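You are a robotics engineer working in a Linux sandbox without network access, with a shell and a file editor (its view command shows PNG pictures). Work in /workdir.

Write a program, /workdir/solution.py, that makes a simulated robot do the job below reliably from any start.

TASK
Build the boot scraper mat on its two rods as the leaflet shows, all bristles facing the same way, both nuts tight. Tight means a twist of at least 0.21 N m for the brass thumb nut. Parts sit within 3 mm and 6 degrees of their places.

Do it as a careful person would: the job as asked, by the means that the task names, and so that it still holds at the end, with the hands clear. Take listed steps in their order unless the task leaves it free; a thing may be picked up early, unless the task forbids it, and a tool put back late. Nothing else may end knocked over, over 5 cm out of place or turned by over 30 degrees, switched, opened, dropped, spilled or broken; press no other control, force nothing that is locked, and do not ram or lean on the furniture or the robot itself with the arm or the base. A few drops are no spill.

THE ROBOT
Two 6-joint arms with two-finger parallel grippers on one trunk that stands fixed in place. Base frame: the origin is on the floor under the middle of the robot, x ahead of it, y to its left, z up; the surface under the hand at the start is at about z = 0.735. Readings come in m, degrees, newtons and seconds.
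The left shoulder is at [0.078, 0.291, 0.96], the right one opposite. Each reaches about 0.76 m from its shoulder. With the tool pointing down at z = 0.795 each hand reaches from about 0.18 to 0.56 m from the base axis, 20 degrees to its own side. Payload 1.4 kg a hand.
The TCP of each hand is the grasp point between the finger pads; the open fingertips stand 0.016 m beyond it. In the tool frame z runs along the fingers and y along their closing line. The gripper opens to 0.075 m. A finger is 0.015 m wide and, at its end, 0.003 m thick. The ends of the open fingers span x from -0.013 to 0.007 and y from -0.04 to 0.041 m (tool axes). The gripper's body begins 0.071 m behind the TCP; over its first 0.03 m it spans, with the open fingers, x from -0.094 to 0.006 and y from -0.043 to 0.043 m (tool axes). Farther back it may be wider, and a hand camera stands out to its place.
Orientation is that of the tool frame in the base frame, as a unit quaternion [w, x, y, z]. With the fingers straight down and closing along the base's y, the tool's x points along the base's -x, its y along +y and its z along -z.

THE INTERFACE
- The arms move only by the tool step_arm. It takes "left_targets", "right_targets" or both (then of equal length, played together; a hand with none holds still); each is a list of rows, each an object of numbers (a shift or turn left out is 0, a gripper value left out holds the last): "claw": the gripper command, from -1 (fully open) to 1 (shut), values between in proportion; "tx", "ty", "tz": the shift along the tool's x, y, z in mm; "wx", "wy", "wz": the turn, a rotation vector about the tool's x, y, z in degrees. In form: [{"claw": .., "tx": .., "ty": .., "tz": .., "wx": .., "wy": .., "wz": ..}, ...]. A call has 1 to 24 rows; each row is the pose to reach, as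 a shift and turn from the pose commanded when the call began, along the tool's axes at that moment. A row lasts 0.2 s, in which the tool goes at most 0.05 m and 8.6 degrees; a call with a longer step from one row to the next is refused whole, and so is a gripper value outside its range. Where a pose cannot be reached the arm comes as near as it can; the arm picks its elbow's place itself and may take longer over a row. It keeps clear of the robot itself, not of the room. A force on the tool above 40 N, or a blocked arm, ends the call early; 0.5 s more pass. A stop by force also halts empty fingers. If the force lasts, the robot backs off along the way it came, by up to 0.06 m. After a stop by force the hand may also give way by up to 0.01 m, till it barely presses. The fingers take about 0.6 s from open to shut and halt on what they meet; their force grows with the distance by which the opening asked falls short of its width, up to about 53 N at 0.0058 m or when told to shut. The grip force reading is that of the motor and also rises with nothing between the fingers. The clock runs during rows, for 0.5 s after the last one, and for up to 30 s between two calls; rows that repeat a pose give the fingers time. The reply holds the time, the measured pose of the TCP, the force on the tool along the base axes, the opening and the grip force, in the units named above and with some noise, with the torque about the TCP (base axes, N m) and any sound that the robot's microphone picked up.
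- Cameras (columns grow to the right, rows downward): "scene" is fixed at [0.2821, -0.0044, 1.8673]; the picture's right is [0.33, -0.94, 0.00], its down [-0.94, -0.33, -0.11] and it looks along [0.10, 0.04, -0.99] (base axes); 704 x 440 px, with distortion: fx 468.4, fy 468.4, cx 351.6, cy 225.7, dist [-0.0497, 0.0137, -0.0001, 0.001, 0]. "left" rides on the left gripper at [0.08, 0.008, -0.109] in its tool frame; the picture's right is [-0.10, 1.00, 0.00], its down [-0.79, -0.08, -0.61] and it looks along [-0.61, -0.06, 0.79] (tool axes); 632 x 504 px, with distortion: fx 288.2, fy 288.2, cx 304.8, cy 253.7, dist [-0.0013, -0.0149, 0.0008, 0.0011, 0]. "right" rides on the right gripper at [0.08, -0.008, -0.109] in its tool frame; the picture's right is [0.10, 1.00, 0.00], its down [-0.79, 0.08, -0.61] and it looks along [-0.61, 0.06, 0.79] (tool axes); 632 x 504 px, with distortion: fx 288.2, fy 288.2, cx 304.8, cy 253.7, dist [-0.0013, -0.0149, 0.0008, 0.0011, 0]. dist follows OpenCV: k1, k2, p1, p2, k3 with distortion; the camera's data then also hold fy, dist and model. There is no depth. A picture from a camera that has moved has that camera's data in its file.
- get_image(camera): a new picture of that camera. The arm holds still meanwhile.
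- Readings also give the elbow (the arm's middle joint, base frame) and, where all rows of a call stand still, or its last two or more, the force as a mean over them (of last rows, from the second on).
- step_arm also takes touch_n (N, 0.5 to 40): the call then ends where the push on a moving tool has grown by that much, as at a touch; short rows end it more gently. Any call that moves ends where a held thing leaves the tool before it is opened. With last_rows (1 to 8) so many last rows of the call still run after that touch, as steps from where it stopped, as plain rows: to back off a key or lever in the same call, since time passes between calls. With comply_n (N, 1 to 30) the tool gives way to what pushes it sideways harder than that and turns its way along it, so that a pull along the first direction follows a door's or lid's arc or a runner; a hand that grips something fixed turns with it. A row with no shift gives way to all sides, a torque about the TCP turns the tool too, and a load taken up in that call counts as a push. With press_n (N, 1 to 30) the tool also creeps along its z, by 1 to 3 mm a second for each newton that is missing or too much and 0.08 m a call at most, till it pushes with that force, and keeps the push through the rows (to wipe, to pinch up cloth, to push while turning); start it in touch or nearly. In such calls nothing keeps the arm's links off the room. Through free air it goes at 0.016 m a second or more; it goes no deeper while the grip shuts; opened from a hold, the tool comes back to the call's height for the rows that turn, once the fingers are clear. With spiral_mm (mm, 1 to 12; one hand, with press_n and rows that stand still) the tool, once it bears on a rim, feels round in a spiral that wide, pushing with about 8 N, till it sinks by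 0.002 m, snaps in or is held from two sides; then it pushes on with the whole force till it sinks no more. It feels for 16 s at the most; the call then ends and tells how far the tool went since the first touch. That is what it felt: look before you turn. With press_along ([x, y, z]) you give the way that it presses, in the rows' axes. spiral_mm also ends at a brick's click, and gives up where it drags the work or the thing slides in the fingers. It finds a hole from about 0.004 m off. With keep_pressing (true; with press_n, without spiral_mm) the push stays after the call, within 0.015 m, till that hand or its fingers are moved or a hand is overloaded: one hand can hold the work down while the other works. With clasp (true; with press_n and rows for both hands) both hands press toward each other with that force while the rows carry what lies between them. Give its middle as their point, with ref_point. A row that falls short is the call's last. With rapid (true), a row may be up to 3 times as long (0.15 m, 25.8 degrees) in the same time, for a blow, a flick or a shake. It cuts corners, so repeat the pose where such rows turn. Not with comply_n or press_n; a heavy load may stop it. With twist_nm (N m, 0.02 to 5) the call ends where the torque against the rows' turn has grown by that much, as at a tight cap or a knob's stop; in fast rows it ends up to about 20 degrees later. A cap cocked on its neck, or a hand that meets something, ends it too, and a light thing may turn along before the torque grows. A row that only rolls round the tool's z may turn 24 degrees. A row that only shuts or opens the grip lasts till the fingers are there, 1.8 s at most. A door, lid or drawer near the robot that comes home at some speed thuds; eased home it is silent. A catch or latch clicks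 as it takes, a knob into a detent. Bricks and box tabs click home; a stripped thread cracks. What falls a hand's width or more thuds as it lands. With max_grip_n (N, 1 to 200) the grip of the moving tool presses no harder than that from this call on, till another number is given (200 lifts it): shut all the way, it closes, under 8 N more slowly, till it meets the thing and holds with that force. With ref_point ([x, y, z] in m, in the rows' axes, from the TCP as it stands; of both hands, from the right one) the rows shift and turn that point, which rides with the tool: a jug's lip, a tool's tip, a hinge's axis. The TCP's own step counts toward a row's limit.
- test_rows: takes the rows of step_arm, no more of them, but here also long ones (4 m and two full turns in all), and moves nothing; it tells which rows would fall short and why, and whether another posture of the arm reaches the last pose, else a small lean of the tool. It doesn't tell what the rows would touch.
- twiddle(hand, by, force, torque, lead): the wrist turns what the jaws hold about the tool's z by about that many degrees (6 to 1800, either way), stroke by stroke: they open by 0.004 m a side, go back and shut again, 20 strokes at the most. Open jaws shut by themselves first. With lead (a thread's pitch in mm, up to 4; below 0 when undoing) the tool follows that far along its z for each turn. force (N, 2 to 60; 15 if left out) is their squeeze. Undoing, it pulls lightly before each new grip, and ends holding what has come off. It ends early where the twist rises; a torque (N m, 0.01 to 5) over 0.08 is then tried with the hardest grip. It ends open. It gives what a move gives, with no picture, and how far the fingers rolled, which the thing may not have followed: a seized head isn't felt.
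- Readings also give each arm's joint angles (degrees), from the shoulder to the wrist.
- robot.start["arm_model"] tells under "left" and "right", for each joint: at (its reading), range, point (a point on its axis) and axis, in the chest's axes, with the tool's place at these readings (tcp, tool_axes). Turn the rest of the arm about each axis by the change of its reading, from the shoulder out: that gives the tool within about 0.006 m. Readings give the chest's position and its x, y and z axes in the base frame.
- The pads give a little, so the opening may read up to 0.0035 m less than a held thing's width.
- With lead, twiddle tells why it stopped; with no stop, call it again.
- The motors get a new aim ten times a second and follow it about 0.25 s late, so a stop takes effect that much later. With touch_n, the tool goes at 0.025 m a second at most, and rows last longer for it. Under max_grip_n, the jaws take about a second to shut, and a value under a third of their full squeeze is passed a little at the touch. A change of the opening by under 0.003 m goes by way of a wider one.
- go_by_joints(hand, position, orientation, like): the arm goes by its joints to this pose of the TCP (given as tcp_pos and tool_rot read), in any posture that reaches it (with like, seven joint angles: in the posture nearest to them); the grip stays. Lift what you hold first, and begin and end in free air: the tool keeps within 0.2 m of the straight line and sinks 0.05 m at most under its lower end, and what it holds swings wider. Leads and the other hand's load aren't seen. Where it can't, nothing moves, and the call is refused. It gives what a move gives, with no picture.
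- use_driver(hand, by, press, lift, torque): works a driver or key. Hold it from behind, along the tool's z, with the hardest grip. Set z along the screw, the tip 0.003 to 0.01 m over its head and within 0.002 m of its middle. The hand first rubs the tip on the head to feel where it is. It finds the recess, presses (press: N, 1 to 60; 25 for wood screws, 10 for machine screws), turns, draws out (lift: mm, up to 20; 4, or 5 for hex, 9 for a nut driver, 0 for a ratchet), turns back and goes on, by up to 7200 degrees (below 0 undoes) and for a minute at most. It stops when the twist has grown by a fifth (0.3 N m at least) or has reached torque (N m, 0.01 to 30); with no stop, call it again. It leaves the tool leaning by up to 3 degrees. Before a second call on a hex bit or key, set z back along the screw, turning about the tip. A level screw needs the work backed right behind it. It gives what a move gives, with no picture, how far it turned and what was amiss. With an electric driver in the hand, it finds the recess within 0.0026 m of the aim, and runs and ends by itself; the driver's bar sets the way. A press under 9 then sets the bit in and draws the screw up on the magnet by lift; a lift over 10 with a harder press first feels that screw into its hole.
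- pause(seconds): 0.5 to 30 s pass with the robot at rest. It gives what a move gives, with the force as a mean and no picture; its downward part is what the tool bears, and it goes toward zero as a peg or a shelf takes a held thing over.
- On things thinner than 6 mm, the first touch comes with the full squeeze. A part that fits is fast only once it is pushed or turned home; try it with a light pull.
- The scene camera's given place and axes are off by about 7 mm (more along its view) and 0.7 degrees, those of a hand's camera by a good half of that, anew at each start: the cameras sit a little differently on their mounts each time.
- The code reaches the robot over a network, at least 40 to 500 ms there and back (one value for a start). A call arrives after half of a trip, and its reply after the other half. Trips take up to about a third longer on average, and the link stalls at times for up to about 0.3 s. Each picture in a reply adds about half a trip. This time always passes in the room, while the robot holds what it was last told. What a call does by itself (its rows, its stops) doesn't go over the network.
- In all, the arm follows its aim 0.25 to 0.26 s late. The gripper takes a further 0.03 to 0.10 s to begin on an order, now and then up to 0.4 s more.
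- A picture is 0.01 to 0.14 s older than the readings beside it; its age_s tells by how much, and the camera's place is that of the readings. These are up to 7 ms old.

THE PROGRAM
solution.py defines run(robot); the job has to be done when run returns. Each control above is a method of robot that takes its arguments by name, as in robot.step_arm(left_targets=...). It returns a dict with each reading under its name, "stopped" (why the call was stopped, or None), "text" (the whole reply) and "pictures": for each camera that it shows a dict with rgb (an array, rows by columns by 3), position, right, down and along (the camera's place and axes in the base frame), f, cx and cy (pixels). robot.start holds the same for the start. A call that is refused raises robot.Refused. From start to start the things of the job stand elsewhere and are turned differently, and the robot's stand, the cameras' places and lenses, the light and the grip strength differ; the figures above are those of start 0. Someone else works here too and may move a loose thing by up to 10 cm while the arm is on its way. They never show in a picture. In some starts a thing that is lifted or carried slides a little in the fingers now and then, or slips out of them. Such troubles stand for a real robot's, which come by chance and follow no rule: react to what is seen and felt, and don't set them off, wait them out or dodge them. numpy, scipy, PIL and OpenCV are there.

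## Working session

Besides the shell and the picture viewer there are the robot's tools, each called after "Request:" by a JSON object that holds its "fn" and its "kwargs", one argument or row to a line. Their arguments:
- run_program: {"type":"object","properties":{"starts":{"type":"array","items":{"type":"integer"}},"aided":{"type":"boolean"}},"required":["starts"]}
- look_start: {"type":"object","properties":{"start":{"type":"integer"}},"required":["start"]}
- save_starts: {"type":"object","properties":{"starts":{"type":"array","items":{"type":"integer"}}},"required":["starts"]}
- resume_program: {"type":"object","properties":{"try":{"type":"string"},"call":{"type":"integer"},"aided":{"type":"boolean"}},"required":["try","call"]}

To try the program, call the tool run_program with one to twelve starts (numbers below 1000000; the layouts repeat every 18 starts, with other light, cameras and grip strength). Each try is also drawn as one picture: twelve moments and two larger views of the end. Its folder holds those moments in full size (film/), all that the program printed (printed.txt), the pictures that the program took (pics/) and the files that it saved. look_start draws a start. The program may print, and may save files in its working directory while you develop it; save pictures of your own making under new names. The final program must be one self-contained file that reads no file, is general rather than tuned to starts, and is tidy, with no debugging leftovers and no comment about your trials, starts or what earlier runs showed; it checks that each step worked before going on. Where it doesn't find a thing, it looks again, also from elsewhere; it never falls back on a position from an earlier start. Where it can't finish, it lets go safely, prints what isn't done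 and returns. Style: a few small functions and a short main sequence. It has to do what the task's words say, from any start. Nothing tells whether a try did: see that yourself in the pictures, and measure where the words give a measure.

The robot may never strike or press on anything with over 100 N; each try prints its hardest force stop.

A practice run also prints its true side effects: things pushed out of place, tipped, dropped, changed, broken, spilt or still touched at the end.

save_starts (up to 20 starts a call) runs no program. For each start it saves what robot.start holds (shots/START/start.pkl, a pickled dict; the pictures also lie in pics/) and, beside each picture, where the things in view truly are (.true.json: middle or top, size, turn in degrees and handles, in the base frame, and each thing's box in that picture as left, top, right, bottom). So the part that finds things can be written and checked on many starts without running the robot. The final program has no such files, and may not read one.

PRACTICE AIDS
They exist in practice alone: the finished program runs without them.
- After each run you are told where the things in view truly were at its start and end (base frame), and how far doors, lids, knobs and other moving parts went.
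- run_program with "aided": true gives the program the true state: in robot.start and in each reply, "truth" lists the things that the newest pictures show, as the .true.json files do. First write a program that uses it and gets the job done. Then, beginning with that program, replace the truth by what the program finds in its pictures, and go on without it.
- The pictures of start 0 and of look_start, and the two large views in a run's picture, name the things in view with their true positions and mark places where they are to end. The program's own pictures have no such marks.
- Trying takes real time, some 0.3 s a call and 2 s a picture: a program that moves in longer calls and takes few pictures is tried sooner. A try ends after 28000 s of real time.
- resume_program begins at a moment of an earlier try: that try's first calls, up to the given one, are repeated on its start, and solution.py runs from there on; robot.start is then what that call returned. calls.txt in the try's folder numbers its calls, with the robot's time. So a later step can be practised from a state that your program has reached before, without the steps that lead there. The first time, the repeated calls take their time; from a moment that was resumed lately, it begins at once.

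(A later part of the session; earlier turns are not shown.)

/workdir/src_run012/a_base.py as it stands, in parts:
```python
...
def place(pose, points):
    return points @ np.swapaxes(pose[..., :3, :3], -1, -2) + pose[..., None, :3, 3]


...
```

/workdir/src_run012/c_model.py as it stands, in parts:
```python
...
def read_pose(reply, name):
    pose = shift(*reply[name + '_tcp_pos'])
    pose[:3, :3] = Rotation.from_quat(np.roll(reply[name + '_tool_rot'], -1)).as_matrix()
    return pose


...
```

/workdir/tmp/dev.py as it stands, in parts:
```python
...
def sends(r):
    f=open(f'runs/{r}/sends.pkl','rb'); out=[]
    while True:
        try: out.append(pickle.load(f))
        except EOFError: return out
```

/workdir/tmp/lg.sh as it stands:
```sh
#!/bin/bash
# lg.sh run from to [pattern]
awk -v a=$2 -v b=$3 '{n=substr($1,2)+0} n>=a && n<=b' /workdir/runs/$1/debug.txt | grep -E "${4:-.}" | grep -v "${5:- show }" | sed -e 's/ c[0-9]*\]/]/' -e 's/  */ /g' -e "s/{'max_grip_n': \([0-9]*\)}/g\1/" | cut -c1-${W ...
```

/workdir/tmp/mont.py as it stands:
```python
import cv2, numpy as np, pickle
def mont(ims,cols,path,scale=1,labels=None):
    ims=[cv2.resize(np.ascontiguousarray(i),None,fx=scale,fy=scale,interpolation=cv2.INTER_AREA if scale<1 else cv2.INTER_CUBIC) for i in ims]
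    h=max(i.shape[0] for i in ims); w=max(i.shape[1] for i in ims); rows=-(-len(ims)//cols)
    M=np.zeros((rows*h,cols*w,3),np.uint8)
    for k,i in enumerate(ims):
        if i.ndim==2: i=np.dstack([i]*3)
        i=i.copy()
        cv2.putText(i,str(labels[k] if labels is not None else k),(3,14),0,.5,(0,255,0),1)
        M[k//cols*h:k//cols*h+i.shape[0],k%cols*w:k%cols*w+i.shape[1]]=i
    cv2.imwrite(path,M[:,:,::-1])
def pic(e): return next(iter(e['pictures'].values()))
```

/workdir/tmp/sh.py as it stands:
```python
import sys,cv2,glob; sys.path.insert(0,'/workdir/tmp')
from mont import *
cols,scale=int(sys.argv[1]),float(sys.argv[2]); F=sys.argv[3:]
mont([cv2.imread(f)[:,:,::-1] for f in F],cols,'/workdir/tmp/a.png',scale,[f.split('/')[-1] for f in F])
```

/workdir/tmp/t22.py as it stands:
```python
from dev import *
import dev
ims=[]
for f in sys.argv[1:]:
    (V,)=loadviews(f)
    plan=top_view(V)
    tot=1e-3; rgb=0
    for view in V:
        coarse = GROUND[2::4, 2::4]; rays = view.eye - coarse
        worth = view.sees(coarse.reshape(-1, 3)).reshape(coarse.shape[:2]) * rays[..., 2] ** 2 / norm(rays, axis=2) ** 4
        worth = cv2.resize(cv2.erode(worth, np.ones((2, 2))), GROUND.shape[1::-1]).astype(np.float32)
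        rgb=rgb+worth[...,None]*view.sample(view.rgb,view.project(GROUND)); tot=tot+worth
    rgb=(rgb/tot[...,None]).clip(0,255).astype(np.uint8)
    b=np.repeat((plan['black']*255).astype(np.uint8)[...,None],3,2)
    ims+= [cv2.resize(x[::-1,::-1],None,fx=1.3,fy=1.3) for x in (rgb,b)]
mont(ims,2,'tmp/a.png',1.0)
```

View /workdir/tmp/a.png

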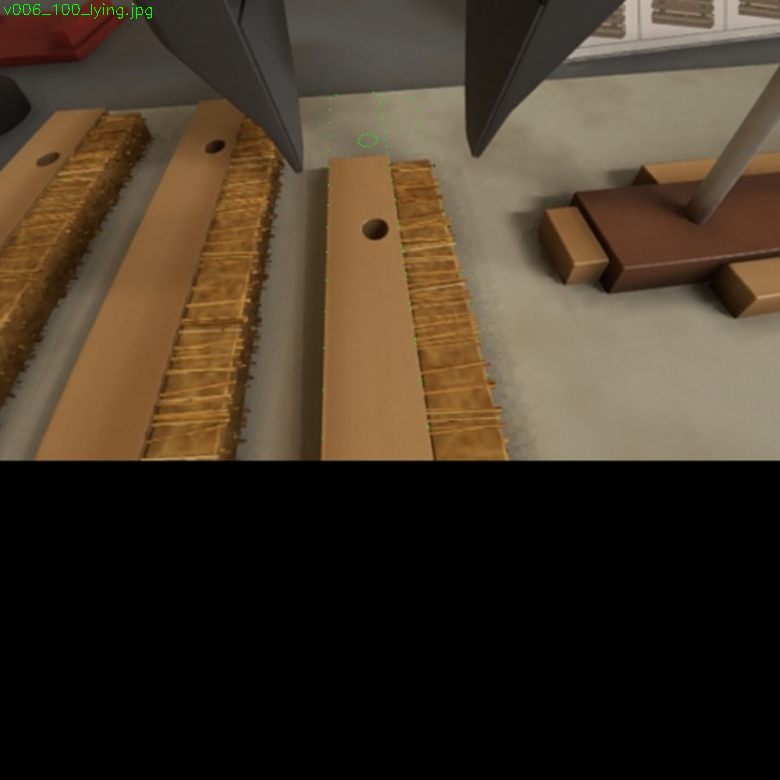

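```bash
cd /workdir && W=130 tmp/lg.sh 014_start48 20 660 "\] spacer|pick .* spacer|lying spacer|FAILED|stock|put down" | head -90
```

```text
[32 62s] spacer 0.83 0.9 0.93 [66. 66. 66. 66.] True [58.5 57.9 -0. 0.1 -0.1 -0. ]
[32 62s] spacer 0.69 0.81 0.85 [66. 66. 66. 66.] True [-113.1 67.1 0.1 0. -0.2 -0. ]
[32 62s] spacer 0.68 0.74 0.92 [66. 66. 66. 63.] True [ 50.3 -56.1 0.1 0. -0.1 0. ]
[32 62s] spacer 0.65 0.7 0.94 [66. 66. 66. 66.] True [-88.3 -38. 0.2 0.1 -0.2 -0. ]
[32 62s] spacer 0.54 0.63 0.85 [66. 65. 66. 66.] True [-149.2 -73.8 0.2 0.1 -0. -0. ]
[32 62s] spacer 0.38 0.42 0.91 [66. 66. 66. 60.] True [-200.3 -278.3 0.4 0. -0. 0. ]
[32 62s] spacer 0.36 0.48 0.74 [66. 66. 66. 66.] True [-190.7 74.3 0. 0.1 -0.1 -0. ]
[32 62s] spacer 0.23 0.32 0.71 [65. 66. 66. 58.] True [-197. 218.1 -0.5 0. -0. -0. ]
[32 62s] spacer 0.07 0.37 0.2 [65. 40. 43. 9.] True [-213.6 144.1 -12. -0. 0. 0. ]
[32 62s] spacer 0.05 0.4 0.12 [66. 0. 0. 0.] True [-281.9 602.2 -12. 0. 0. 0. ]
[32 62s] spacer 0.02 0.22 0.08 [23. 65. 0. 0.] True [-299.1 -307.2 -12. -0. 0. -0. ]
[32 62s] stock [('bristle bar', 3), ('slat', 3), ('spacer', 7), ('nut', 2), ('washer', 2)]
[32 62s] pick right spacer 7.8 [58.5 57.9 -0. 0.1 -0.1 -0. ] tool z [ 0.4 0.15 -0.91] 0.041999999999999996
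[37 74s] lying spacer 0.89 0.93 [66.] [-1.1 2.1 0.1 0.2 -0.2 0. ]
[43 91s] put down [-139.8 -1.8 0. 0. 0. -72.2] [ 0.3 -0.8 0.4 -0.1 -0.3 0.2]
[45 96s] pick right spacer 7.8 [ 50.3 -56.1 0.1 0. -0.1 0. ] tool z [ 0.26 0. -0.97] 0.041999999999999996
[49 103s] lying spacer 0.81 0.93 [57.] [-0.5 0.4 -0.2 0.1 -0.2 -0. ]
[55 118s] put down [-100.3 24. 0. 0. 0. -44.1] [ 0.1 -2. 0.5 -0.4 -0.2 -0.1]
[123 272s] pick left spacer 7.8 [-88.3 -38. 0.2 0.1 -0.2 -0. ] tool z [ 0.67 0. -0.74] 0.041999999999999996
[127 281s] lying spacer 0.8 0.88 [66.4] [ 2.8 -4.3 3.6 -0.2 -0. -0. ]
[176 362s] pick right spacer 7.8 [-101.6 22.5 0. 0. 0. -44.2] tool z [ 0.27 0.61 -0.74] 0.041999999999999996
[180 371s] lying spacer 0.92 0.86 [66.] [ 0.8 0.1 0.5 0.3 0.2 -0. ]
[279 558s] pick left spacer 7.8 [-113.1 67.1 0.1 0. -0.2 -0. ] tool z [ 0.63 0.23 -0.74] 0.041999999999999996
[290 576s] lying spacer 0.0 0.0 [66.] [ 0. 0. 0. 0. -0. -0.]
[290 576s] FAILED a spacer is not where it was
[316 631s] spacer 0.61 0.72 0.84 [66. 66. 65. 66.] True [-138.4 -4. 0.1 0.2 -0.1 -0. ]
[316 631s] spacer 0.53 0.65 0.8 [66. 66. 66. 66.] True [-51.1 64.9 -0. -0. -0. -0. ]
[316 631s] spacer 0.51 0.54 0.94 [66. 66. 0. 0.] True [-200.7 -277.9 0.1 0.1 0. -0. ]
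[316 631s] spacer 0.41 0.47 0.87 [66. 66. 60. 66.] True [-149.6 -73.6 0.1 -0. -0.1 -0. ]
[316 631s] spacer 0.4 0.51 0.78 [66. 66. 66. 66.] True [-197.5 217.5 0.4 0.1 0.1 0. ]
[316 631s] spacer 0.35 0.46 0.76 [65. 66. 66. 60.] True [-190.7 74.4 -0.5 0.2 -0.1 -0. ]
[316 631s] spacer 0.04 0.32 0.12 [66. 66. 29. 40.] True [-197.4 512.7 -12.1 0. -0. 0. ]
[316 631s] spacer 0.03 0.27 0.12 [59. 0. 0. 0.] True [-326.5 -182.5 -12. -0. -0. -0. ]
[316 631s] spacer 0.01 0.22 0.06 [44. 66. 0. 0.] True [-335.1 -140. -12. 0. -0. 0. ]
[316 631s] stock [('bristle bar', 2), ('slat', 2), ('spacer', 6), ('nut', 2), ('washer', 2)]
[316 631s] pick left spacer 7.8 [-51.1 64.9 -0. -0. -0. -0. ] tool z [ 0.69 -0. -0.72] 0.041999999999999996
[320 653s] lying spacer 0.77 0.82 [66.4] [ 0.1 -3.2 0.3 0.1 -0.5 -0. ]
[326 668s] put down [-115.3 58.4 0. 0. 0. -82.6] [-0.8 -1.2 0.2 -0.3 0.1 0.1]
[328 672s] pick left spacer 7.8 [-116.7 59. 0. 0. 0. -82.5] tool z [ 0.09 -0.66 -0.74] 0.041999999999999996
[332 677s] lying spacer 0.34 0.84 [66.] [-0.8 -1.6 0.3 0.1 -0.4 -0. ]
[388 757s] pick right spacer 7.8 [-138.4 -4. 0.1 0.2 -0.1 -0. ] tool z [ 0.12 0.66 -0.74] 0.041999999999999996
[394 775s] lying spacer 0.88 0.85 [66.] [-1.2 -0.8 -0.6 0.3 0. -0. ]
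[506 985s] pick left spacer 7.8 [-149.6 -73.6 0.1 -0. -0.1 -0. ] tool z [ 0.43 -0.51 -0.74] 0.041999999999999996
[510 993s] lying spacer 0.53 0.79 [66.] [ 0.2 -3. 1.7 -0.1 -0.1 -0. ]
[566 1074s] pick right spacer 7.8 [-190.7 74.4 -0.5 0.2 -0.1 -0. ] tool z [-0.12 0.66 -0.74] 0.041999999999999996
[570 1083s] lying spacer 0.17 0.23 [66.4] [-6.9 -4.4 -3.2 -0.1 -0.1 0. ]
[570 1083s] FAILED a spacer is not where it was
[599 1150s] spacer 0.39 0.47 0.83 [66. 66. 66. 66.] True [-191.6 74.5 -0.1 0.1 -0. 0. ]
[599 1150s] spacer 0.12 0.35 0.34 [66. 66. 66. 66.] True [-193.2 222.8 0.7 0.1 0.1 0. ]
[599 1150s] spacer 0.11 0.43 0.27 [43. 0. 0. 0.] True [ 86. 640.7 -12. 0. 0. -0. ]
[599 1150s] spacer 0.08 0.44 0.18 [66. 66. 66. 0.] True [-194.7 425.1 -12. -0. -0. -0. ]
[599 1150s] spacer 0.01 0.13 0.1 [60. 25. 0. 0.] True [-319.4 400.2 -12.1 0. -0. -0. ]
[599 1150s] spacer 0.01 0.09 0.07 [66. 59. 61. 57.] True [-324.9 -65.5 -12.1 0. -0. -0. ]
[599 1150s] stock [('bristle bar', 1), ('slat', 2), ('spacer', 1), ('nut', 2), ('washer', 2)]
[599 1150s] pick right spacer 7.8 [-191.6 74.5 -0.1 0.1 -0. 0. ] tool z [-0.12 0.66 -0.74] 0.041999999999999996
[603 1175s] lying spacer -0.07 0.9 [66.] [-1.3 -0.1 0.4 0.3 0. -0. ]
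[603 1175s] FAILED a spacer is not where it was
[631 1236s] spacer 0.14 0.44 0.32 [66. 66. 66. 66.] True [-186.2 75.9 -0.3 -0. 0.1 -0. ]
[631 1236s] spacer 0.11 0.44 0.24 [48. 0. 0. 0.] True [122.2 468.8 -12. -0. -0. 0. ]
[631 1236s] spacer 0.08 0.45 0.17 [48. 0. 0. 0.] True [144.1 458.4 -12. 0. -0. -0. ]
[631 1236s] spacer 0.06 0.28 0.23 [66. 53. 29. 0.] True [-354.2 -489.6 -12. 0. 0. -0. ]
[631 1236s] spacer 0.05 0.31 0.16 [66. 0. 0. 0.] True [-191.5 482.5 -12. -0. -0. -0. ]
[631 1236s] spacer 0.04 0.26 0.16 [66. 19. 0. 0.] True [137. 397.3 -12.1 -0. 0. 0. ]
[631 1236s] stock [('bristle bar', 1), ('slat', 2), ('spacer', 0), ('nut', 2), ('washer', 2)]
[631 1236s] FAILED no spacer is seen
[658 1306s] spacer 0.44 0.49 0.91 [66. 66. 66. 66.] True [-190.9 74.1 -0.2 -0. -0. -0. ]
[658 1306s] spacer 0.33 0.42 0.78 [66. 66. 18. 17.] True [-197.7 217.8 -0.4 0. -0. 0. ]
[658 1306s] spacer 0.1 0.32 0.31 [50. 0. 0. 0.] True [-304.8 587.6 -12. -0. -0. 0. ]
[658 1306s] spacer 0.09 0.36 0.24 [66. 66. 0. 0.] True [-196.5 411.5 -12. 0. -0. -0. ]
[658 1306s] spacer 0.04 0.28 0.13 [66. 66. 0. 0.] True [-195.8 442.2 -12. 0. -0. -0. ]
[658 1306s] spacer 0.03 0.25 0.11 [66. 24. 0. 0.] True [-195.5 479.1 -12. -0. -0. 0. ]
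[658 1306s] stock [('bristle bar', 1), ('slat', 2), ('spacer', 2), ('nut', 2), ('washer', 2)]
[658 1306s] pick right spacer 7.8 [-190.9 74.1 -0.2 -0. -0. -0. ] tool z [ 0. 0.67 -0.74] 0.041999999999999996
```

```bash
cd /workdir && W=170 tmp/lg.sh 014_start48 1020 1102 "pick|lying|FAILED|stock|put down|meeting|at side|held|send|closed" | tail -32;  W=150 tmp/lg.sh 014_start52 1120 1224 "pick|lying|FAILED|stock|put down|meeting|held|closed|seated|watch|\] nut|dipped|entered" | head -50
```

```text
[1079 2286s] closed bristle bar 0.0453 59.5
[1080 2289s] send l 9 err [-15.8 2.1 -9. ] F [0.3, -0.1, -2.7] M [0.02, 0.09, 0.01] w 0.0453 
[1081 2291s] send l 6 err [-12.2 2.9 -3.4] F [-0.2, 1.3, -1.8] M [-0.01, 0.13, -0.01] w 0.0453 
[1082 2292s] send l 7 err [-14. 0.7 15.4] F [1.4, 0.7, 5.7] M [0.01, 1.25, -0.03] w 0.0453 left hand out of reach, approached as far as the arm can: row 4 (row 4: the arm
[1083 2294s] send l 3 err [-18.6 1.4 18.9] F [0.1, 0.7, 3.5] M [0.02, 0.7, 0.0] w 0.0453 left hand out of reach, approached as far as the arm can: row 3 (row 3: the arm w
[1084 2295s] send l 3 err [-22.6 3.1 22.3] F [-0.5, 1.0, 4.9] M [0.0, 0.76, -0.07] w 0.0453 left hand out of reach, approached as far as the arm can: row 2 (row 2: the ar
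[1085 2296s] send l 3 err [-27.2 3.4 25.6] F [0.4, 0.1, 4.6] M [0.03, 0.78, -0.06] w 0.0453 left hand out of reach, approached as far as the arm can: row 2 (row 2: the ar
[1086 2297s] send l 3 err [-31.6 4.1 28.8] F [-0.5, 1.4, 4.9] M [-0.04, 0.91, -0.12] w 0.0453 left hand out of reach, approached as far as the arm can: row 2 (row 2: the 
[1087 2298s] send l 3 err [-35.9 4.9 31.8] F [0.4, 0.3, 4.1] M [0.05, 0.78, -0.01] w 0.0453 left hand out of reach, approached as far as the arm can: row 2 (row 2: the ar
[1088 2300s] send l 3 err [-39.8 5.7 34.8] F [2.2, -0.1, 3.9] M [0.07, 0.73, 0.03] w 0.0453 left hand out of reach, approached as far as the arm can: row 2 (row 2: the ar
[1089 2301s] send l 3 err [-44. 6.2 37.8] F [0.8, 1.1, 1.2] M [-0.01, 0.47, -0.06] w 0.0453 left hand out of reach, approached as far as the arm can: row 2 (row 2: the ar
[1090 2302s] send l 10 err [-51.8 8.5 60.1] F [-0.5, 0.3, -1.1] M [0.03, 0.19, 0.01] w 0.0453 left hand out of reach, approached as far as the arm can: row 4 (row 4: the 
[1090 2302s] put down [-22.1 253.1 0. -0. -0. -93. ] [ -6. -25.8 18.2 -5.2 0.9 -0.7]
[1091 2304s] send l 1 g200 err [-51.1 7.8 60.1] F [0.4, 0.3, -0.5] M [-0.04, 0.18, -0.03] w 0.0639 
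[1092 2307s] send l 12 err [-18.2 4.9 63.9] F [0.3, -0.6, -0.6] M [0.01, 0.02, 0.01] w 0.0639 
[1092 2307s] pick right bristle bar 7.8 [-47.5 260.4 0. -0. -0. -93.7] tool z [ 0.5 -0.03 -0.87] 0.064
[1093 2308s] send r 1 err [5.9 2.1 2.6] F [-1.3, -0.5, -0.5] M [0.01, -0.02, 0.0] w 0.064 
[1094 2310s] send l 13 err [ 77.1 -205.7 -38.6] F [-1.2, 0.0, -0.1] M [0.03, -0.02, 0.01] w 0.0639 left hand out of reach, approached as far as the arm can: row 4 (row 4:
[1095 2310s] send l 13 err [ 78.2 -216.7 -37.9] F [-0.8, 1.0, -1.0] M [0.01, -0.03, -0.01] w 0.0639 left hand out of reach, approached as far as the arm can: row 1 (row 1
[1095 2310s] FAILED no free way for the right arm
[1095 2310s] pick right bristle bar 7.8 [-47.5 260.4 0. -0. -0. -93.7] tool z [ 0.5 -0.03 -0.87] 0.064
[1096 2312s] send r 1 err [5.9 2.1 2.5] F [0.7, -0.3, 0.6] M [-0.01, 0.0, 0.0] w 0.064 
[1097 2313s] send l 14 err [ 78.9 -244.1 -46.6] F [-0.1, 0.4, -0.8] M [0.03, 0.05, 0.05] w 0.0639 left hand out of reach, approached as far as the arm can: row 1 (row 1: 
[1098 2314s] send l 16 err [ 80.2 -255.7 -49.1] F [-2.5, 0.1, -1.1] M [0.02, -0.02, 0.04] w 0.0639 left hand out of reach, approached as far as the arm can: row 1 (row 1:
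[1098 2314s] FAILED no free way for the right arm
[1098 2314s] pick right bristle bar 7.8 [-47.5 260.4 0. -0. -0. -93.7] tool z [ 0.5 -0.03 -0.87] 0.064
[1099 2315s] send r 1 err [5.9 2. 2.5] F [-0.3, 0.3, 0.2] M [-0.04, 0.01, 0.04] w 0.064 
[1100 2316s] send l 16 err [ 81.6 -267.7 -51.7] F [-0.7, -0.3, 0.0] M [0.05, 0.0, 0.02] w 0.0639 left hand out of reach, approached as far as the arm can: row 1 (row 1: j
[1101 2317s] send l 18 err [ 81.3 -278.6 -54.2] F [-1.1, 1.0, -0.6] M [0.03, -0.03, 0.03] w 0.0639 left hand out of reach, approached as far as the arm can: row 1 (row 1:
[1101 2317s] FAILED no free way for the right arm
[1101 2317s] pick right bristle bar 7.8 [-47.5 260.4 0. -0. -0. -93.7] tool z [ 0.5 -0.03 -0.87] 0.064
[1102 2318s] send r 1 err [5.9 2. 2.4] F [-0.5, 0.0, 0.7] M [0.03, -0.01, 0.02] w 0.064 
[1128 2362s] watch left 120 25 2.4 [-0.02 0.11 0.11] [-23. 49. -59. 76. -17. 21.]
[1130 2367s] seated nut 0.09 [0.18] [62.] [ 0.3 -0.4 1. 0.3 -0. 0. ]
[1130 2367s] watch right 120 96 3.26 [-0.2 0.01 0.05] [ 50. 8. 24. -9. -29. 58.]
[1132 2376s] seated nut 0.23 [0.29 0.84] [62. 71.] [ 0.2 -0.1 0.7 0.3 -0.9 -0. ]
[1132 2376s] FAILED the nut is not seen on its rod
[1159 2444s] nut 0.57 0.67 0.85 [62. 62. 62. 62.] True [-184.5 -133.1 0.5 0. 0. -0. ]
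[1159 2444s] nut 0.24 0.45 0.53 [68. 61. 0. 0.] True [ -62.6 -627.1 -12.1 -0.1 0. -0. ]
[1159 2444s] nut 0.2 0.39 0.51 [68. 61. 18. 0.] True [ -62.7 -627.6 -12.2 -0.1 0. 0. ]
[1159 2444s] nut 0.18 0.41 0.44 [68. 68. 0. 0.] True [ -20.1 -625.7 -12. -0.1 0. -0. ]
[1159 2444s] nut 0.05 0.11 0.43 [62. 53. 0. 0.] True [ -85.6 -686.6 -12.2 -0.1 0. 0. ]
[1159 2444s] stock [('bristle bar', 0), ('slat', 0), ('spacer', 0), ('nut', 1), ('washer', 0)]
[1159 2444s] pick right nut 8.0 [-184.5 -133.1 0.5 0. 0. -0. ] tool z [-0.12 0.66 -0.74] 0.0475
[1163 2455s] lying nut 0.66 0.9 [66.] [ 2.5 -1.1 -0.4 0.5 -0.1 -0. ]
[1165 2459s] closed nut 0.0282 56.6
[1168 2466s] watch left 120 216 1.6 [-0.1 0.14 0.05] [ -5. 26. -3. 43. -44. -22.]
[1171 2473s] held nut 0.38 [0.77 0.67] [60. 38.] [ 2.4 1.5 -1.6 -1.6 -0.7 -0. ] sd [0.4 0.3 0.2 0.7 0.5 0. ] tilt [-1. 1.]
[1177 2480s] held nut 0.22 [0.72 0.72] [60. 36.] [-0. 0.4 -0.4 -0.2 0.2 -0. ] sd [0.4 0.4 0.3 0.7 0.5 0. ] tilt [0.1 0.2]
[1180 2487s] entered [ 5.1 -0.1 -4.4 -0.2 0. -0.1]
[1183 2490s] held nut 0.19 [0.71 0.59] [57. 35.] [ 0.3 -0.7 0.6 0.3 -0.3 -0. ] sd [0.4 0.4 0.3 0.8 0.5 0. ] tilt [-2.2 -2.2]
[1183 2490s] dipped [ 7.2 -1.1 3.9 0.2 -3.1 0. ]
[1186 2494s] held nut 0.23 [0.53 0.38] [59. 39.] [-0.5 -1.1 -5.5 -2.1 0.8 0. ] sd [0.4 0.4 0.3 0.9 0.7 0. ] tilt [-0.9 2.5]
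[1196 2506s] held nut 0.19 [0.4 0.5] [59. 39.] [-1.8 -0.7 1.4 1.2 1.6 -0. ] sd [0.4 0.4 0.3 0.8 0.9 0. ] tilt [2.4 0.4]
[1196 2506s] held nut 0.47 [0.67 0.71] [69. 68.] [ 2.4 -0.1 -14.7 0.8 0.6 -0. ] sd [0.4 0.4 0.3 0.7 0.7 0. ] tilt [1.4 0.2]
[1206 2518s] held nut -0.0 [0.28 0.31] [68. 70.] [-2.9 -0.7 -3.7 0.8 -2.4 0. ] sd [0.4 0.5 0.3 1. 0.7 0. ] tilt [-1.3 -2.1]
[1206 2518s] held nut 0.51 [0.71 0.83] [67. 69.] [ 1.3 -0.3 -17.3 -0.5 -0.5 -0. ] sd [0.4 0.4 0.3 0.6 0.6 0. ] tilt [-0.7 0.2]
[1216 2530s] held nut -0.0 [0.07 0.18] [67. 70.] [ 0.2 0.3 -0.5 -0.5 -0.9 0. ] sd [0.6 0.9 0.3 1.2 1.3 0. ] tilt [-0.7 -0.4]
[1216 2530s] held nut 0.58 [0.75 0.78] [65. 69.] [ 1.8 -3.2 -18.2 -1. -0.9 0. ] sd [0.4 0.4 0.3 0.7 0.7 0. ] tilt [-1.1 -0. ]
[1221 2537s] held nut 0.01 [0.07 0.1 ] [64. 70.] [-0.7 1.4 1.4 -0.2 -1.2 -0. ] sd [0.5 0.7 0.3 1.2 1.1 0. ] tilt [-1.2 -0.7]
[1221 2537s] held nut 0.61 [0.76 0.41] [62. 64.] [ 4.4 -0.1 -21.8 4.7 -3.3 0. ] sd [0.4 0.4 0.3 0.9 0.9 0. ] tilt [ 0.4 -5.8]
[1221 2537s] FAILED the right arm does not reach that far
[1223 2548s] FAILED no free way for the right arm
[1223 2548s] FAILED no free way for the right arm
[1223 2548s] FAILED no free way for the right arm
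[1223 2548s] FAILED no free way for the right arm
[1223 2548s] FAILED no free way for the right arm
[1223 2548s] FAILED no free way for the right arm
```

```bash
cd /workdir && W=700 tmp/lg.sh 014_start48 1078 1083 "send|pick" | cut -c1-700;  W=700 tmp/lg.sh 014_start48 1094 1095 "send" | head -2; W=200 tmp/lg.sh 014_start48 1060 1079 "pick|lying"; grep -l "out of reach, appr" runs/01[0-4]*/debug.txt | while read f; do echo $f $(grep -c "out of reach, appr" $f); done; grep -h -o "row [0-9]*: [a-z][a-z ]*" runs/01[0-4]*/debug.txt | sed 's/row [0-9]*: //' | sort | uniq -c
```

```text
[1078 2285s] send l 1 err [-7.5 -0.6 -0.9] F [-0.1, 0.8, -0.9] M [0.02, 0.02, 0.0] w 0.064 
[1079 2286s] send l 1 g200 err [-7.5 -0.7 -0.9] F [-0.3, 0.3, 1.0] M [-0.04, -0.06, 0.0] w 0.0453 
[1080 2289s] send l 9 err [-15.8 2.1 -9. ] F [0.3, -0.1, -2.7] M [0.02, 0.09, 0.01] w 0.0453 
[1081 2291s] send l 6 err [-12.2 2.9 -3.4] F [-0.2, 1.3, -1.8] M [-0.01, 0.13, -0.01] w 0.0453 
[1082 2292s] send l 7 err [-14. 0.7 15.4] F [1.4, 0.7, 5.7] M [0.01, 1.25, -0.03] w 0.0453 left hand out of reach, approached as far as the arm can: row 4 (row 4: the arm would meet the robot's body; short by 0.005 m and 0.0 degrees)
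[1083 2294s] send l 3 err [-18.6 1.4 18.9] F [0.1, 0.7, 3.5] M [0.02, 0.7, 0.0] w 0.0453 left hand out of reach, approached as far as the arm can: row 3 (row 3: the arm would meet the robot's body; short by 0.004 m and 1.0 degrees)
[1094 2310s] send l 13 err [ 77.1 -205.7 -38.6] F [-1.2, 0.0, -0.1] M [0.03, -0.02, 0.01] w 0.0639 left hand out of reach, approached as far as the arm can: row 4 (row 4: joint 4 at its end (1 is at the shoulder); short by 0.021 m and 3.0 degrees)
[1095 2310s] send l 13 err [ 78.2 -216.7 -37.9] F [-0.8, 1.0, -1.0] M [0.01, -0.03, -0.01] w 0.0639 left hand out of reach, approached as far as the arm can: row 1 (row 1: joint 4 at its end (1 is at the shoulder); short by 0.023 m and 5.0 degrees)
[1070 2273s] pick left bristle bar 7.8 [ -3.2 374.2 -0.2 1.4 1.4 -96.6] tool z [ 0.5 -0.03 -0.87] 0.064
[1075 2280s] lying bristle bar 0.68 0.84 [101.] [-0.1 -0.1 -1.9 -0.1 -0. -0.2]
runs/010_start17/debug.txt 1
runs/014_start39/debug.txt 1
runs/014_start48/debug.txt 26
     18 joint 
      1 the arm can
      9 the arm would meet the robot
```

```bash
cd /workdir && python3 tmp/sh.py 3 0.75 runs/014_start48/v*_570_lying.jpg runs/014_start48/v*_603_lying.jpg runs/014_start48/v*_290_lying.jpg  runs/014_start52/v*_1130_seated.jpg runs/014_start52/v*_1132_seated.jpg
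```

```text
(no output)
```

View /workdir/tmp/a.png

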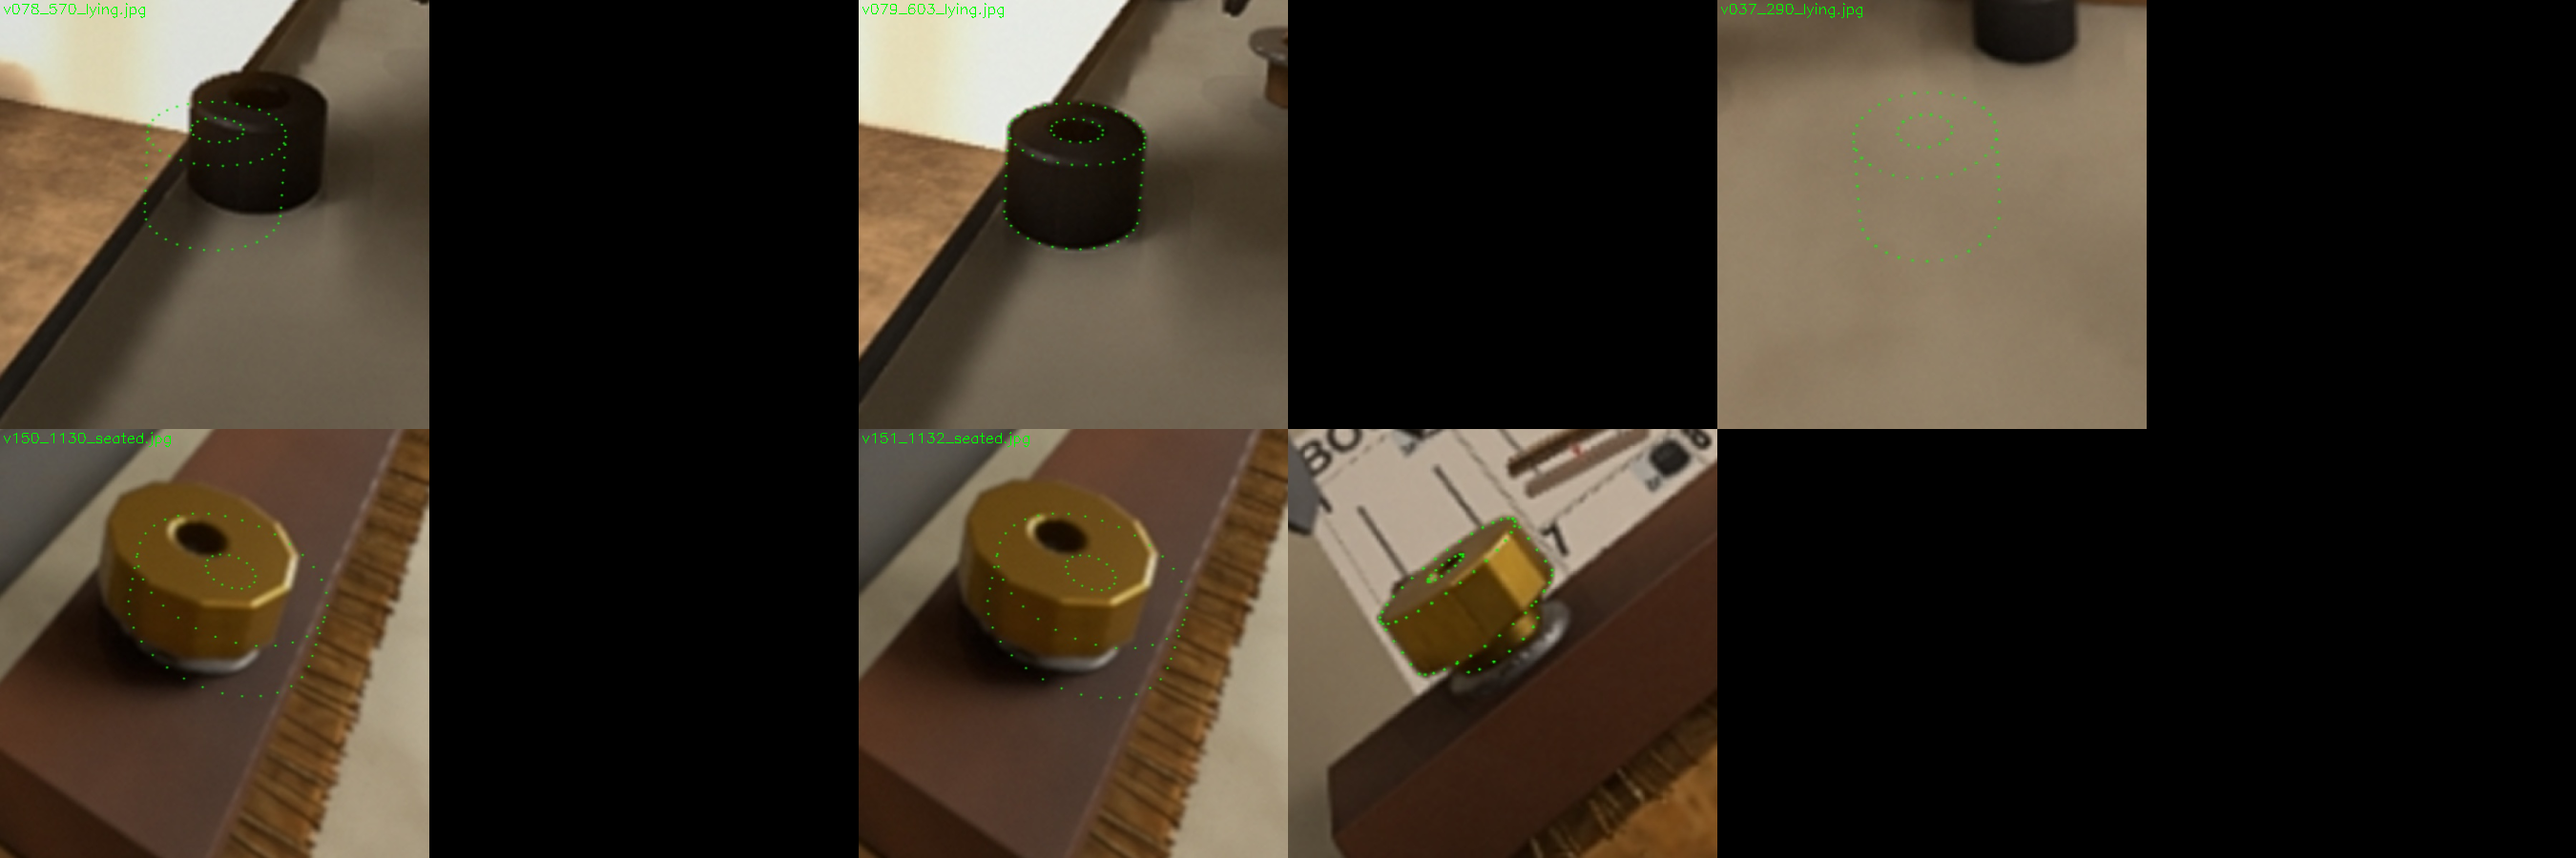

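```bash
cd /workdir && cat > tmp/t23.py <<'E'
from dev import *
for r,calls in (('014_start48',(1081,1082,1089,1094)),):
  for c,name,batch,read,joints,opt,rep,load in sends(r):
    if c in calls:
        print(c,name,rep[name+'_tcp_pos'],read.round(),rep[name+'_joint angles'],'elbow',rep[name+'_elbow'], 'other', rep['right_tcp_pos'], rep['right_elbow'],rep['right_joint angles'])
        T=read_pose(rep,name); print('   z',T[:3,2].round(2),'cam',place(T,np.array([[0.087,0,-0.118]])).round(3), 'body', place(T,np.array([[-0.044,0,-0.19]])).round(3))
E
OMP_NUM_THREADS=1 python3 tmp/t23.py; W=200 tmp/lg.sh 014_start52 1124 1133 "fix|send"; grep -h "out of reach, appr" runs/014_start39/debug.txt runs/010_start17/debug.txt | cut -c1-300; ls runs/014_start48/film
```

```text
1081 left [0.2939, 0.1455, 0.8334] [-38.   4.  45.  23.  15. -31.] [37.9, 4.5, 0.0, 135.5, 22.7, 105.1, 30.9] elbow [0.0922, 0.2751, 1.2217] other [0.4759, -0.1886, 0.9377] [0.2561, -0.2374, 1.1436] [18.2, 45.6, 0.0, 50.5, 80.9, 93.3, -19.6]
   z [ 0.39  0.03 -0.92] cam [[0.168 0.15  0.909]] body [[0.261 0.136 1.025]]
1082 left [0.2888, 0.1477, 0.7941] [-38.  11.  50.  13.  15. -31.] [38.0, 10.7, 0.0, 139.9, 12.8, 104.9, 31.0] elbow [0.1134, 0.2582, 1.2206] other [0.4759, -0.1886, 0.9377] [0.2561, -0.2374, 1.1436] [18.2, 45.6, 0.0, 50.5, 80.9, 93.3, -19.6]
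   z [ 0.37  0.03 -0.93] cam [[0.164 0.152 0.871]] body [[0.258 0.137 0.986]]
1089 left [0.2884, 0.1477, 0.7937] [-38.  11.  50.  13.  15. -31.] [38.0, 10.9, 0.0, 139.7, 13.1, 104.8, 31.0] elbow [0.1141, 0.2558, 1.2175] other [0.4761, -0.1887, 0.9376] [0.2561, -0.2374, 1.1436] [18.2, 45.6, 0.0, 50.4, 80.9, 93.3, -19.6]
   z [ 0.37  0.04 -0.93] cam [[0.164 0.152 0.871]] body [[0.259 0.137 0.986]]
1094 left [0.2839, 0.1995, 1.0222] [-22.   6.  -1.  88.   2. -20.] [21.8, 6.1, 0.0, 88.9, 87.5, 91.6, 19.7] elbow [0.1043, 0.2801, 1.2244] other [0.4751, -0.1889, 0.9373] [0.26, -0.233, 1.1441] [18.2, 46.0, 0.0, 49.9, 81.6, 93.3, -19.6]
   z [-0.03  0.04 -1.  ] cam [[0.201 0.198 1.143]] body [[0.334 0.19  1.21 ]]
[1124 2355s] send l 3 err [ 0.4 0.9 -1.6] F [0.6, -1.7, -0.8] M [0.0, 0.13, 0.45] w 0.0282 
[1125 2357s] send l 4 err [ 0.4 0.8 -1.9] F [-0.8, 0.1, -1.6] M [-0.1, 0.03, 0.35] w 0.0282 
[1126 2359s] send l 4 err [ 0.4 0.7 -1.8] F [-0.8, 0.0, -1.6] M [-0.17, 0.05, 0.37] w 0.0282 
[1127 2360s] send l 1 g200 err [1.4 0.3 0. ] F [0.8, -0.9, 0.0] M [-0.05, 0.02, 0.03] w 0.0464 
[1128 2362s] send l 6 err [-1. 0.2 0.7] F [-1.6, 0.2, -1.7] M [-0.02, -0.01, -0.01] w 0.0464 
[1129 2367s] send l 8 err [ 0.7 -0. 1.6] F [-2.5, 0.5, -1.2] M [-0.01, -0.04, 0.0] w 0.0464 
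[1130 2367s] fix left 0.46 0.51 [196.] [ 6.7 -1.6 3.6 -0.4 -0.7 0.2] sd [0.2 0.5 0.3 0. 0.1 0.1]
[1131 2376s] send r 20 err [ 1.3 -1.4 4.2] F [-0.4, -0.4, 0.7] M [0.0, -0.01, 0.04] w 0.0459 
[1132 2376s] fix right 0.68 0.81 [186.] [-0.9 -0.1 -0.8 0.1 0.1 -0.1] sd [0.3 0.2 0.1 0.1 0.1 0.1]
[1133 2382s] send r 20 err [ 1.1 0.1 -2.7] F [0.3, 1.2, -0.9] M [-0.02, -0.01, -0.01] w 0.0459 
[896 2238s c362]    send r 16  err [-41.3 311.7 202. ] F [0.8, 1.5, 1.1] M [0.01, 0.0, -0.02] w 0.0414  right hand out of reach, approached as far as the arm can: row 3 (row 3: the arm can't take that pose from this posture; short by 0.018 m and 3.0 degrees)
[76 159s c40]    send r 23  err [ 17.6   9.5 -10.1] F [0.3, 0.0, -0.2] M [-0.06, 0.04, 0.01] w 0.0297  right hand out of reach, approached as far as the arm can: row 20 (row 20: joint 4 at its end (1 is at the shoulder); short by 0.007 m and 0.0 degrees) stops so far: 1, the hardest at 41 N
00_0s.png
01_60s.png
02_122s.png
03_205s.png
04_321s.png
05_503s.png
06_820s.png
07_1011s.png
08_1255s.png
09_1567s.png
10_1941s.png
11_2338s.png
```

```bash
cd /workdir && grep -H -B4 "FAILED.*slipped" runs/*/debug.txt | grep -v " show " | sed -e 's/runs\///' -e 's/debug.txt//' -e 's/  */ /g' | cut -c1-150; ls runs/014_start42 | grep -v -E "^(v[0-9]|w[0-9]|state)"; cat runs/014_start42/*.json 2>/dev/null | head -c 600
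```

```text
012_start18/-[1134 2426s c322] send l 3 err [4.2 1.4 3.7] F [-0.9, 1.7, -1.8] M [-0.01, -0.01, -0.05] w 0.046 
012_start18/-[1135 2429s c322] send l 1 {'max_grip_n': 14} err [4.3 1.9 2.9] F [0.6, 0.2, 0.5] M [-0.05, 0.0, 0.0] w 0.0292 
012_start18/-[1135 2429s c322] closed nut 0.0292 14.2
012_start18/-[1136 2435s c322] send l 24 {'twist_nm': 0.2} err [ 9.6 -4.8 6.5] F [-1.0, 1.1, 0.3] M [0.02, -0.02, 0.0] w 0.0108 stopped in row 19 (lef
012_start18/:[1136 2435s c322] FAILED a nut slipped out of the left hand
--
012_start18/-[1641 3700s c384] send r 3 err [-2.3 -0.8 0.7] F [-0.4, 0.1, -1.1] M [-0.04, -0.02, -0.01] w 0.0452 
012_start18/-[1642 3703s c384] send r 1 {'max_grip_n': 14} err [2.3 0.2 2.5] F [0.1, -1.0, 0.2] M [0.0, 0.02, 0.0] w 0.0284 
012_start18/-[1642 3703s c384] closed nut 0.0284 14.0
012_start18/-[1643 3705s c384] send r 24 {'twist_nm': 0.2} err [ 3.4 -18.8 3. ] F [-2.3, -1.0, -0.5] M [0.0, -0.03, -0.05] w 0.013 stopped in row 7 (r
012_start18/:[1643 3705s c384] FAILED a nut slipped out of the right hand
--
012_start22/-[963 1953s c301] send l 1 err [ 0.7 -0.1 4.2] F [-0.9, 2.9, -0.3] M [0.0, 0.02, 0.01] w 0.0462 
012_start22/-[964 1955s c301] send l 1 {'max_grip_n': 14} err [ 1.6 -0.2 4.9] F [-1.6, 0.0, 1.2] M [0.0, -0.05, 0.02] w 0.0289 
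012_start22/-[964 1955s c301] closed nut 0.0289 14.7
012_start22/-[965 1960s c301] send l 24 {'twist_nm': 0.2} err [ 5.9 -11.2 11.1] F [-1.5, 0.0, 0.1] M [-0.05, -0.04, 0.03] w 0.012 stopped in row 21 (l
012_start22/:[965 1960s c301] FAILED a nut slipped out of the left hand
--
012_start27/-[1113 1899s c324] send l 21 err [2. 2.1 3.7] F [-2.5, 0.9, -0.8] M [0.03, 0.02, 0.01] w 0.0464 
012_start27/-[1114 1901s c324] send l 1 {'max_grip_n': 14} err [2.6 0.9 0.7] F [1.3, -0.3, -0.6] M [-0.03, 0.04, -0.03] w 0.0284 
012_start27/-[1114 1901s c324] closed nut 0.0284 14.7
012_start27/-[1115 1907s c324] send l 24 {'twist_nm': 0.2} err [ 2.9 -8.5 8.3] F [2.0, -0.2, 0.5] M [0.01, 0.01, 0.01] w 0.0093 stopped in row 18 (lef
012_start27/:[1115 1907s c324] FAILED a nut slipped out of the left hand
--
012_start35/-[1200 2245s c301] send l 17 err [-1.8 1.5 4.1] F [-1.8, 1.5, -1.4] M [-0.01, 0.03, -0.06] w 0.046 
012_start35/-[1201 2247s c301] send l 1 {'max_grip_n': 14} err [-0.6 -0.7 3.3] F [-0.3, 0.1, 0.0] M [0.02, -0.02, -0.07] w 0.0288 
012_start35/-[1201 2247s c301] closed nut 0.0288 15.0
012_start35/-[1202 2251s c301] send l 22 {'twist_nm': 0.2} err [-5.6 -0.9 4.7] F [-1.9, 0.7, 1.2] M [-0.01, -0.01, -0.02] w 0.0125 stopped in row 13 (
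012_start35/:[1202 2251s c301] FAILED a nut slipped out of the left hand
--
013_start27/-[1098 1838s c20] at grasp [ 0.5 1.5 1. -0.3 -0.2 0. ] dz -1.1
013_start27/-[1099 1839s c20] send r 1 {'max_grip_n': 200} err [-4.7 -0.2 -6.4] F [-0.4, -0.3, 0.7] M [0.0, -0.01, -0.01] w 0.029 
013_start27/-[1099 1839s c20] closed nut 0.029 55.9
013_start27/-[1100 1841s c20] send r 9 err [ -3.9 -0.4 -15.1] F [-0.3, -0.5, -0.1] M [-0.02, 0.02, -0.01] w 0.0 stopped in row 9 (right hand): the hel
013_start27/:[1100 1841s c20] FAILED a nut slipped out of the right hand
--
014_start37/-[678 1622s c247] at grasp [ 0.4 -1. 0.9 0.2 -0.1 0.2] dz -1.0
014_start37/-[679 1624s c247] send l 1 {'max_grip_n': 200} err [-5.1 -2.8 -4.9] F [-0.3, -0.4, 0.6] M [-0.03, 0.0, -0.02] w 0.0452 
014_start37/-[679 1624s c247] closed bristle bar 0.0452 50.8
014_start37/-[680 1627s c247] send l 9 err [ -2.5 -2.3 -12.2] F [0.3, 0.7, -0.4] M [0.02, -0.02, 0.05] w 0.0 stopped in row 9 (left hand): the held th
014_start37/:[680 1627s c247] FAILED a bristle bar slipped out of the left hand
--
014_start42/-[64 138s c78] send r 1 {'max_grip_n': 200} err [2.3 0.7 9.6] F [-0.1, -1.4, 2.3] M [0.01, 0.05, 0.0] w 0.0218 
014_start42/-[64 138s c78] closed spacer 0.0218 59.0
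014_start42/-[65 140s c78] send r 8 err [ -2.4 -2.8 -12.3] F [1.4, 0.8, 0.0] M [-0.05, -0.01, -0.03] w 0.0218 
014_start42/-[66 144s c79] send r 13 err [-0.8 0.3 -2.9] F [-0.2, -0.3, 0.7] M [0.01, 0.02, 0.01] w 0.0 stopped in row 13 (right hand): the held thing
014_start42/:[66 144s c79] FAILED a spacer slipped out of the right hand
calls.txt
debug.txt
film
film.png
pics
printed.txt
sends.pkl
solution.py
```

```bash
cd /workdir && W=150 tmp/lg.sh 014_start42 90 95 "\] spacer"; OMP_NUM_THREADS=1 python3 tmp/t22.py runs/014_start42/w94_stock.pkl runs/014_start48/w631_stock.pkl $(ls runs/014_start39/w*stock.pkl | sed -n 2p) runs/014_start38/w101_stock.pkl
```

```text
[94 218s] spacer 0.6 0.65 0.94 [66. 66. 66. 66.] True [-182.5 27.8 0. 0.1 -0.1 -0. ]
[94 218s] spacer 0.55 0.58 0.96 [66. 66. 66. 66.] True [ -96.4 -122. -0. 0.1 -0.1 -0. ]
[94 218s] spacer 0.52 0.61 0.86 [66. 66. 66. 66.] True [-68.9 -52.6 0.1 0.1 -0.2 -0. ]
[94 218s] spacer 0.52 0.65 0.8 [66. 66. 66. 66.] True [-123.9 37.5 -0.1 0.1 0.1 0. ]
[94 218s] spacer 0.5 0.65 0.77 [66. 66. 66. 66.] True [-110.4 -18.2 0.1 0.1 -0.1 0. ]
[94 218s] spacer 0.44 0.48 0.92 [66. 66. 66. 66.] True [-201.3 280.4 0.3 0.1 -0. 0. ]
[94 218s] spacer 0.39 0.49 0.8 [64. 66. 66. 66.] True [-138.4 101.5 0.6 0.2 -0.1 0. ]
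[94 218s] spacer 0.22 0.57 0.39 [66. 0. 0. 0.] True [-257. -591.3 -11.9 0. 0. -0. ]
[94 218s] spacer 0.17 0.19 0.89 [66. 66. 66. 66.] True [-201.3 -277.3 0.5 -0. -0.1 -0. ]
[94 218s] spacer 0.12 0.38 0.33 [66. 66. 66. 47.] True [171.4 485.2 -12.1 0. -0. 0. ]
[94 218s] spacer 0.1 0.31 0.32 [66. 11. 57. 0.] True [124.6 703.9 -12.1 -0.1 0. -0. ]
```

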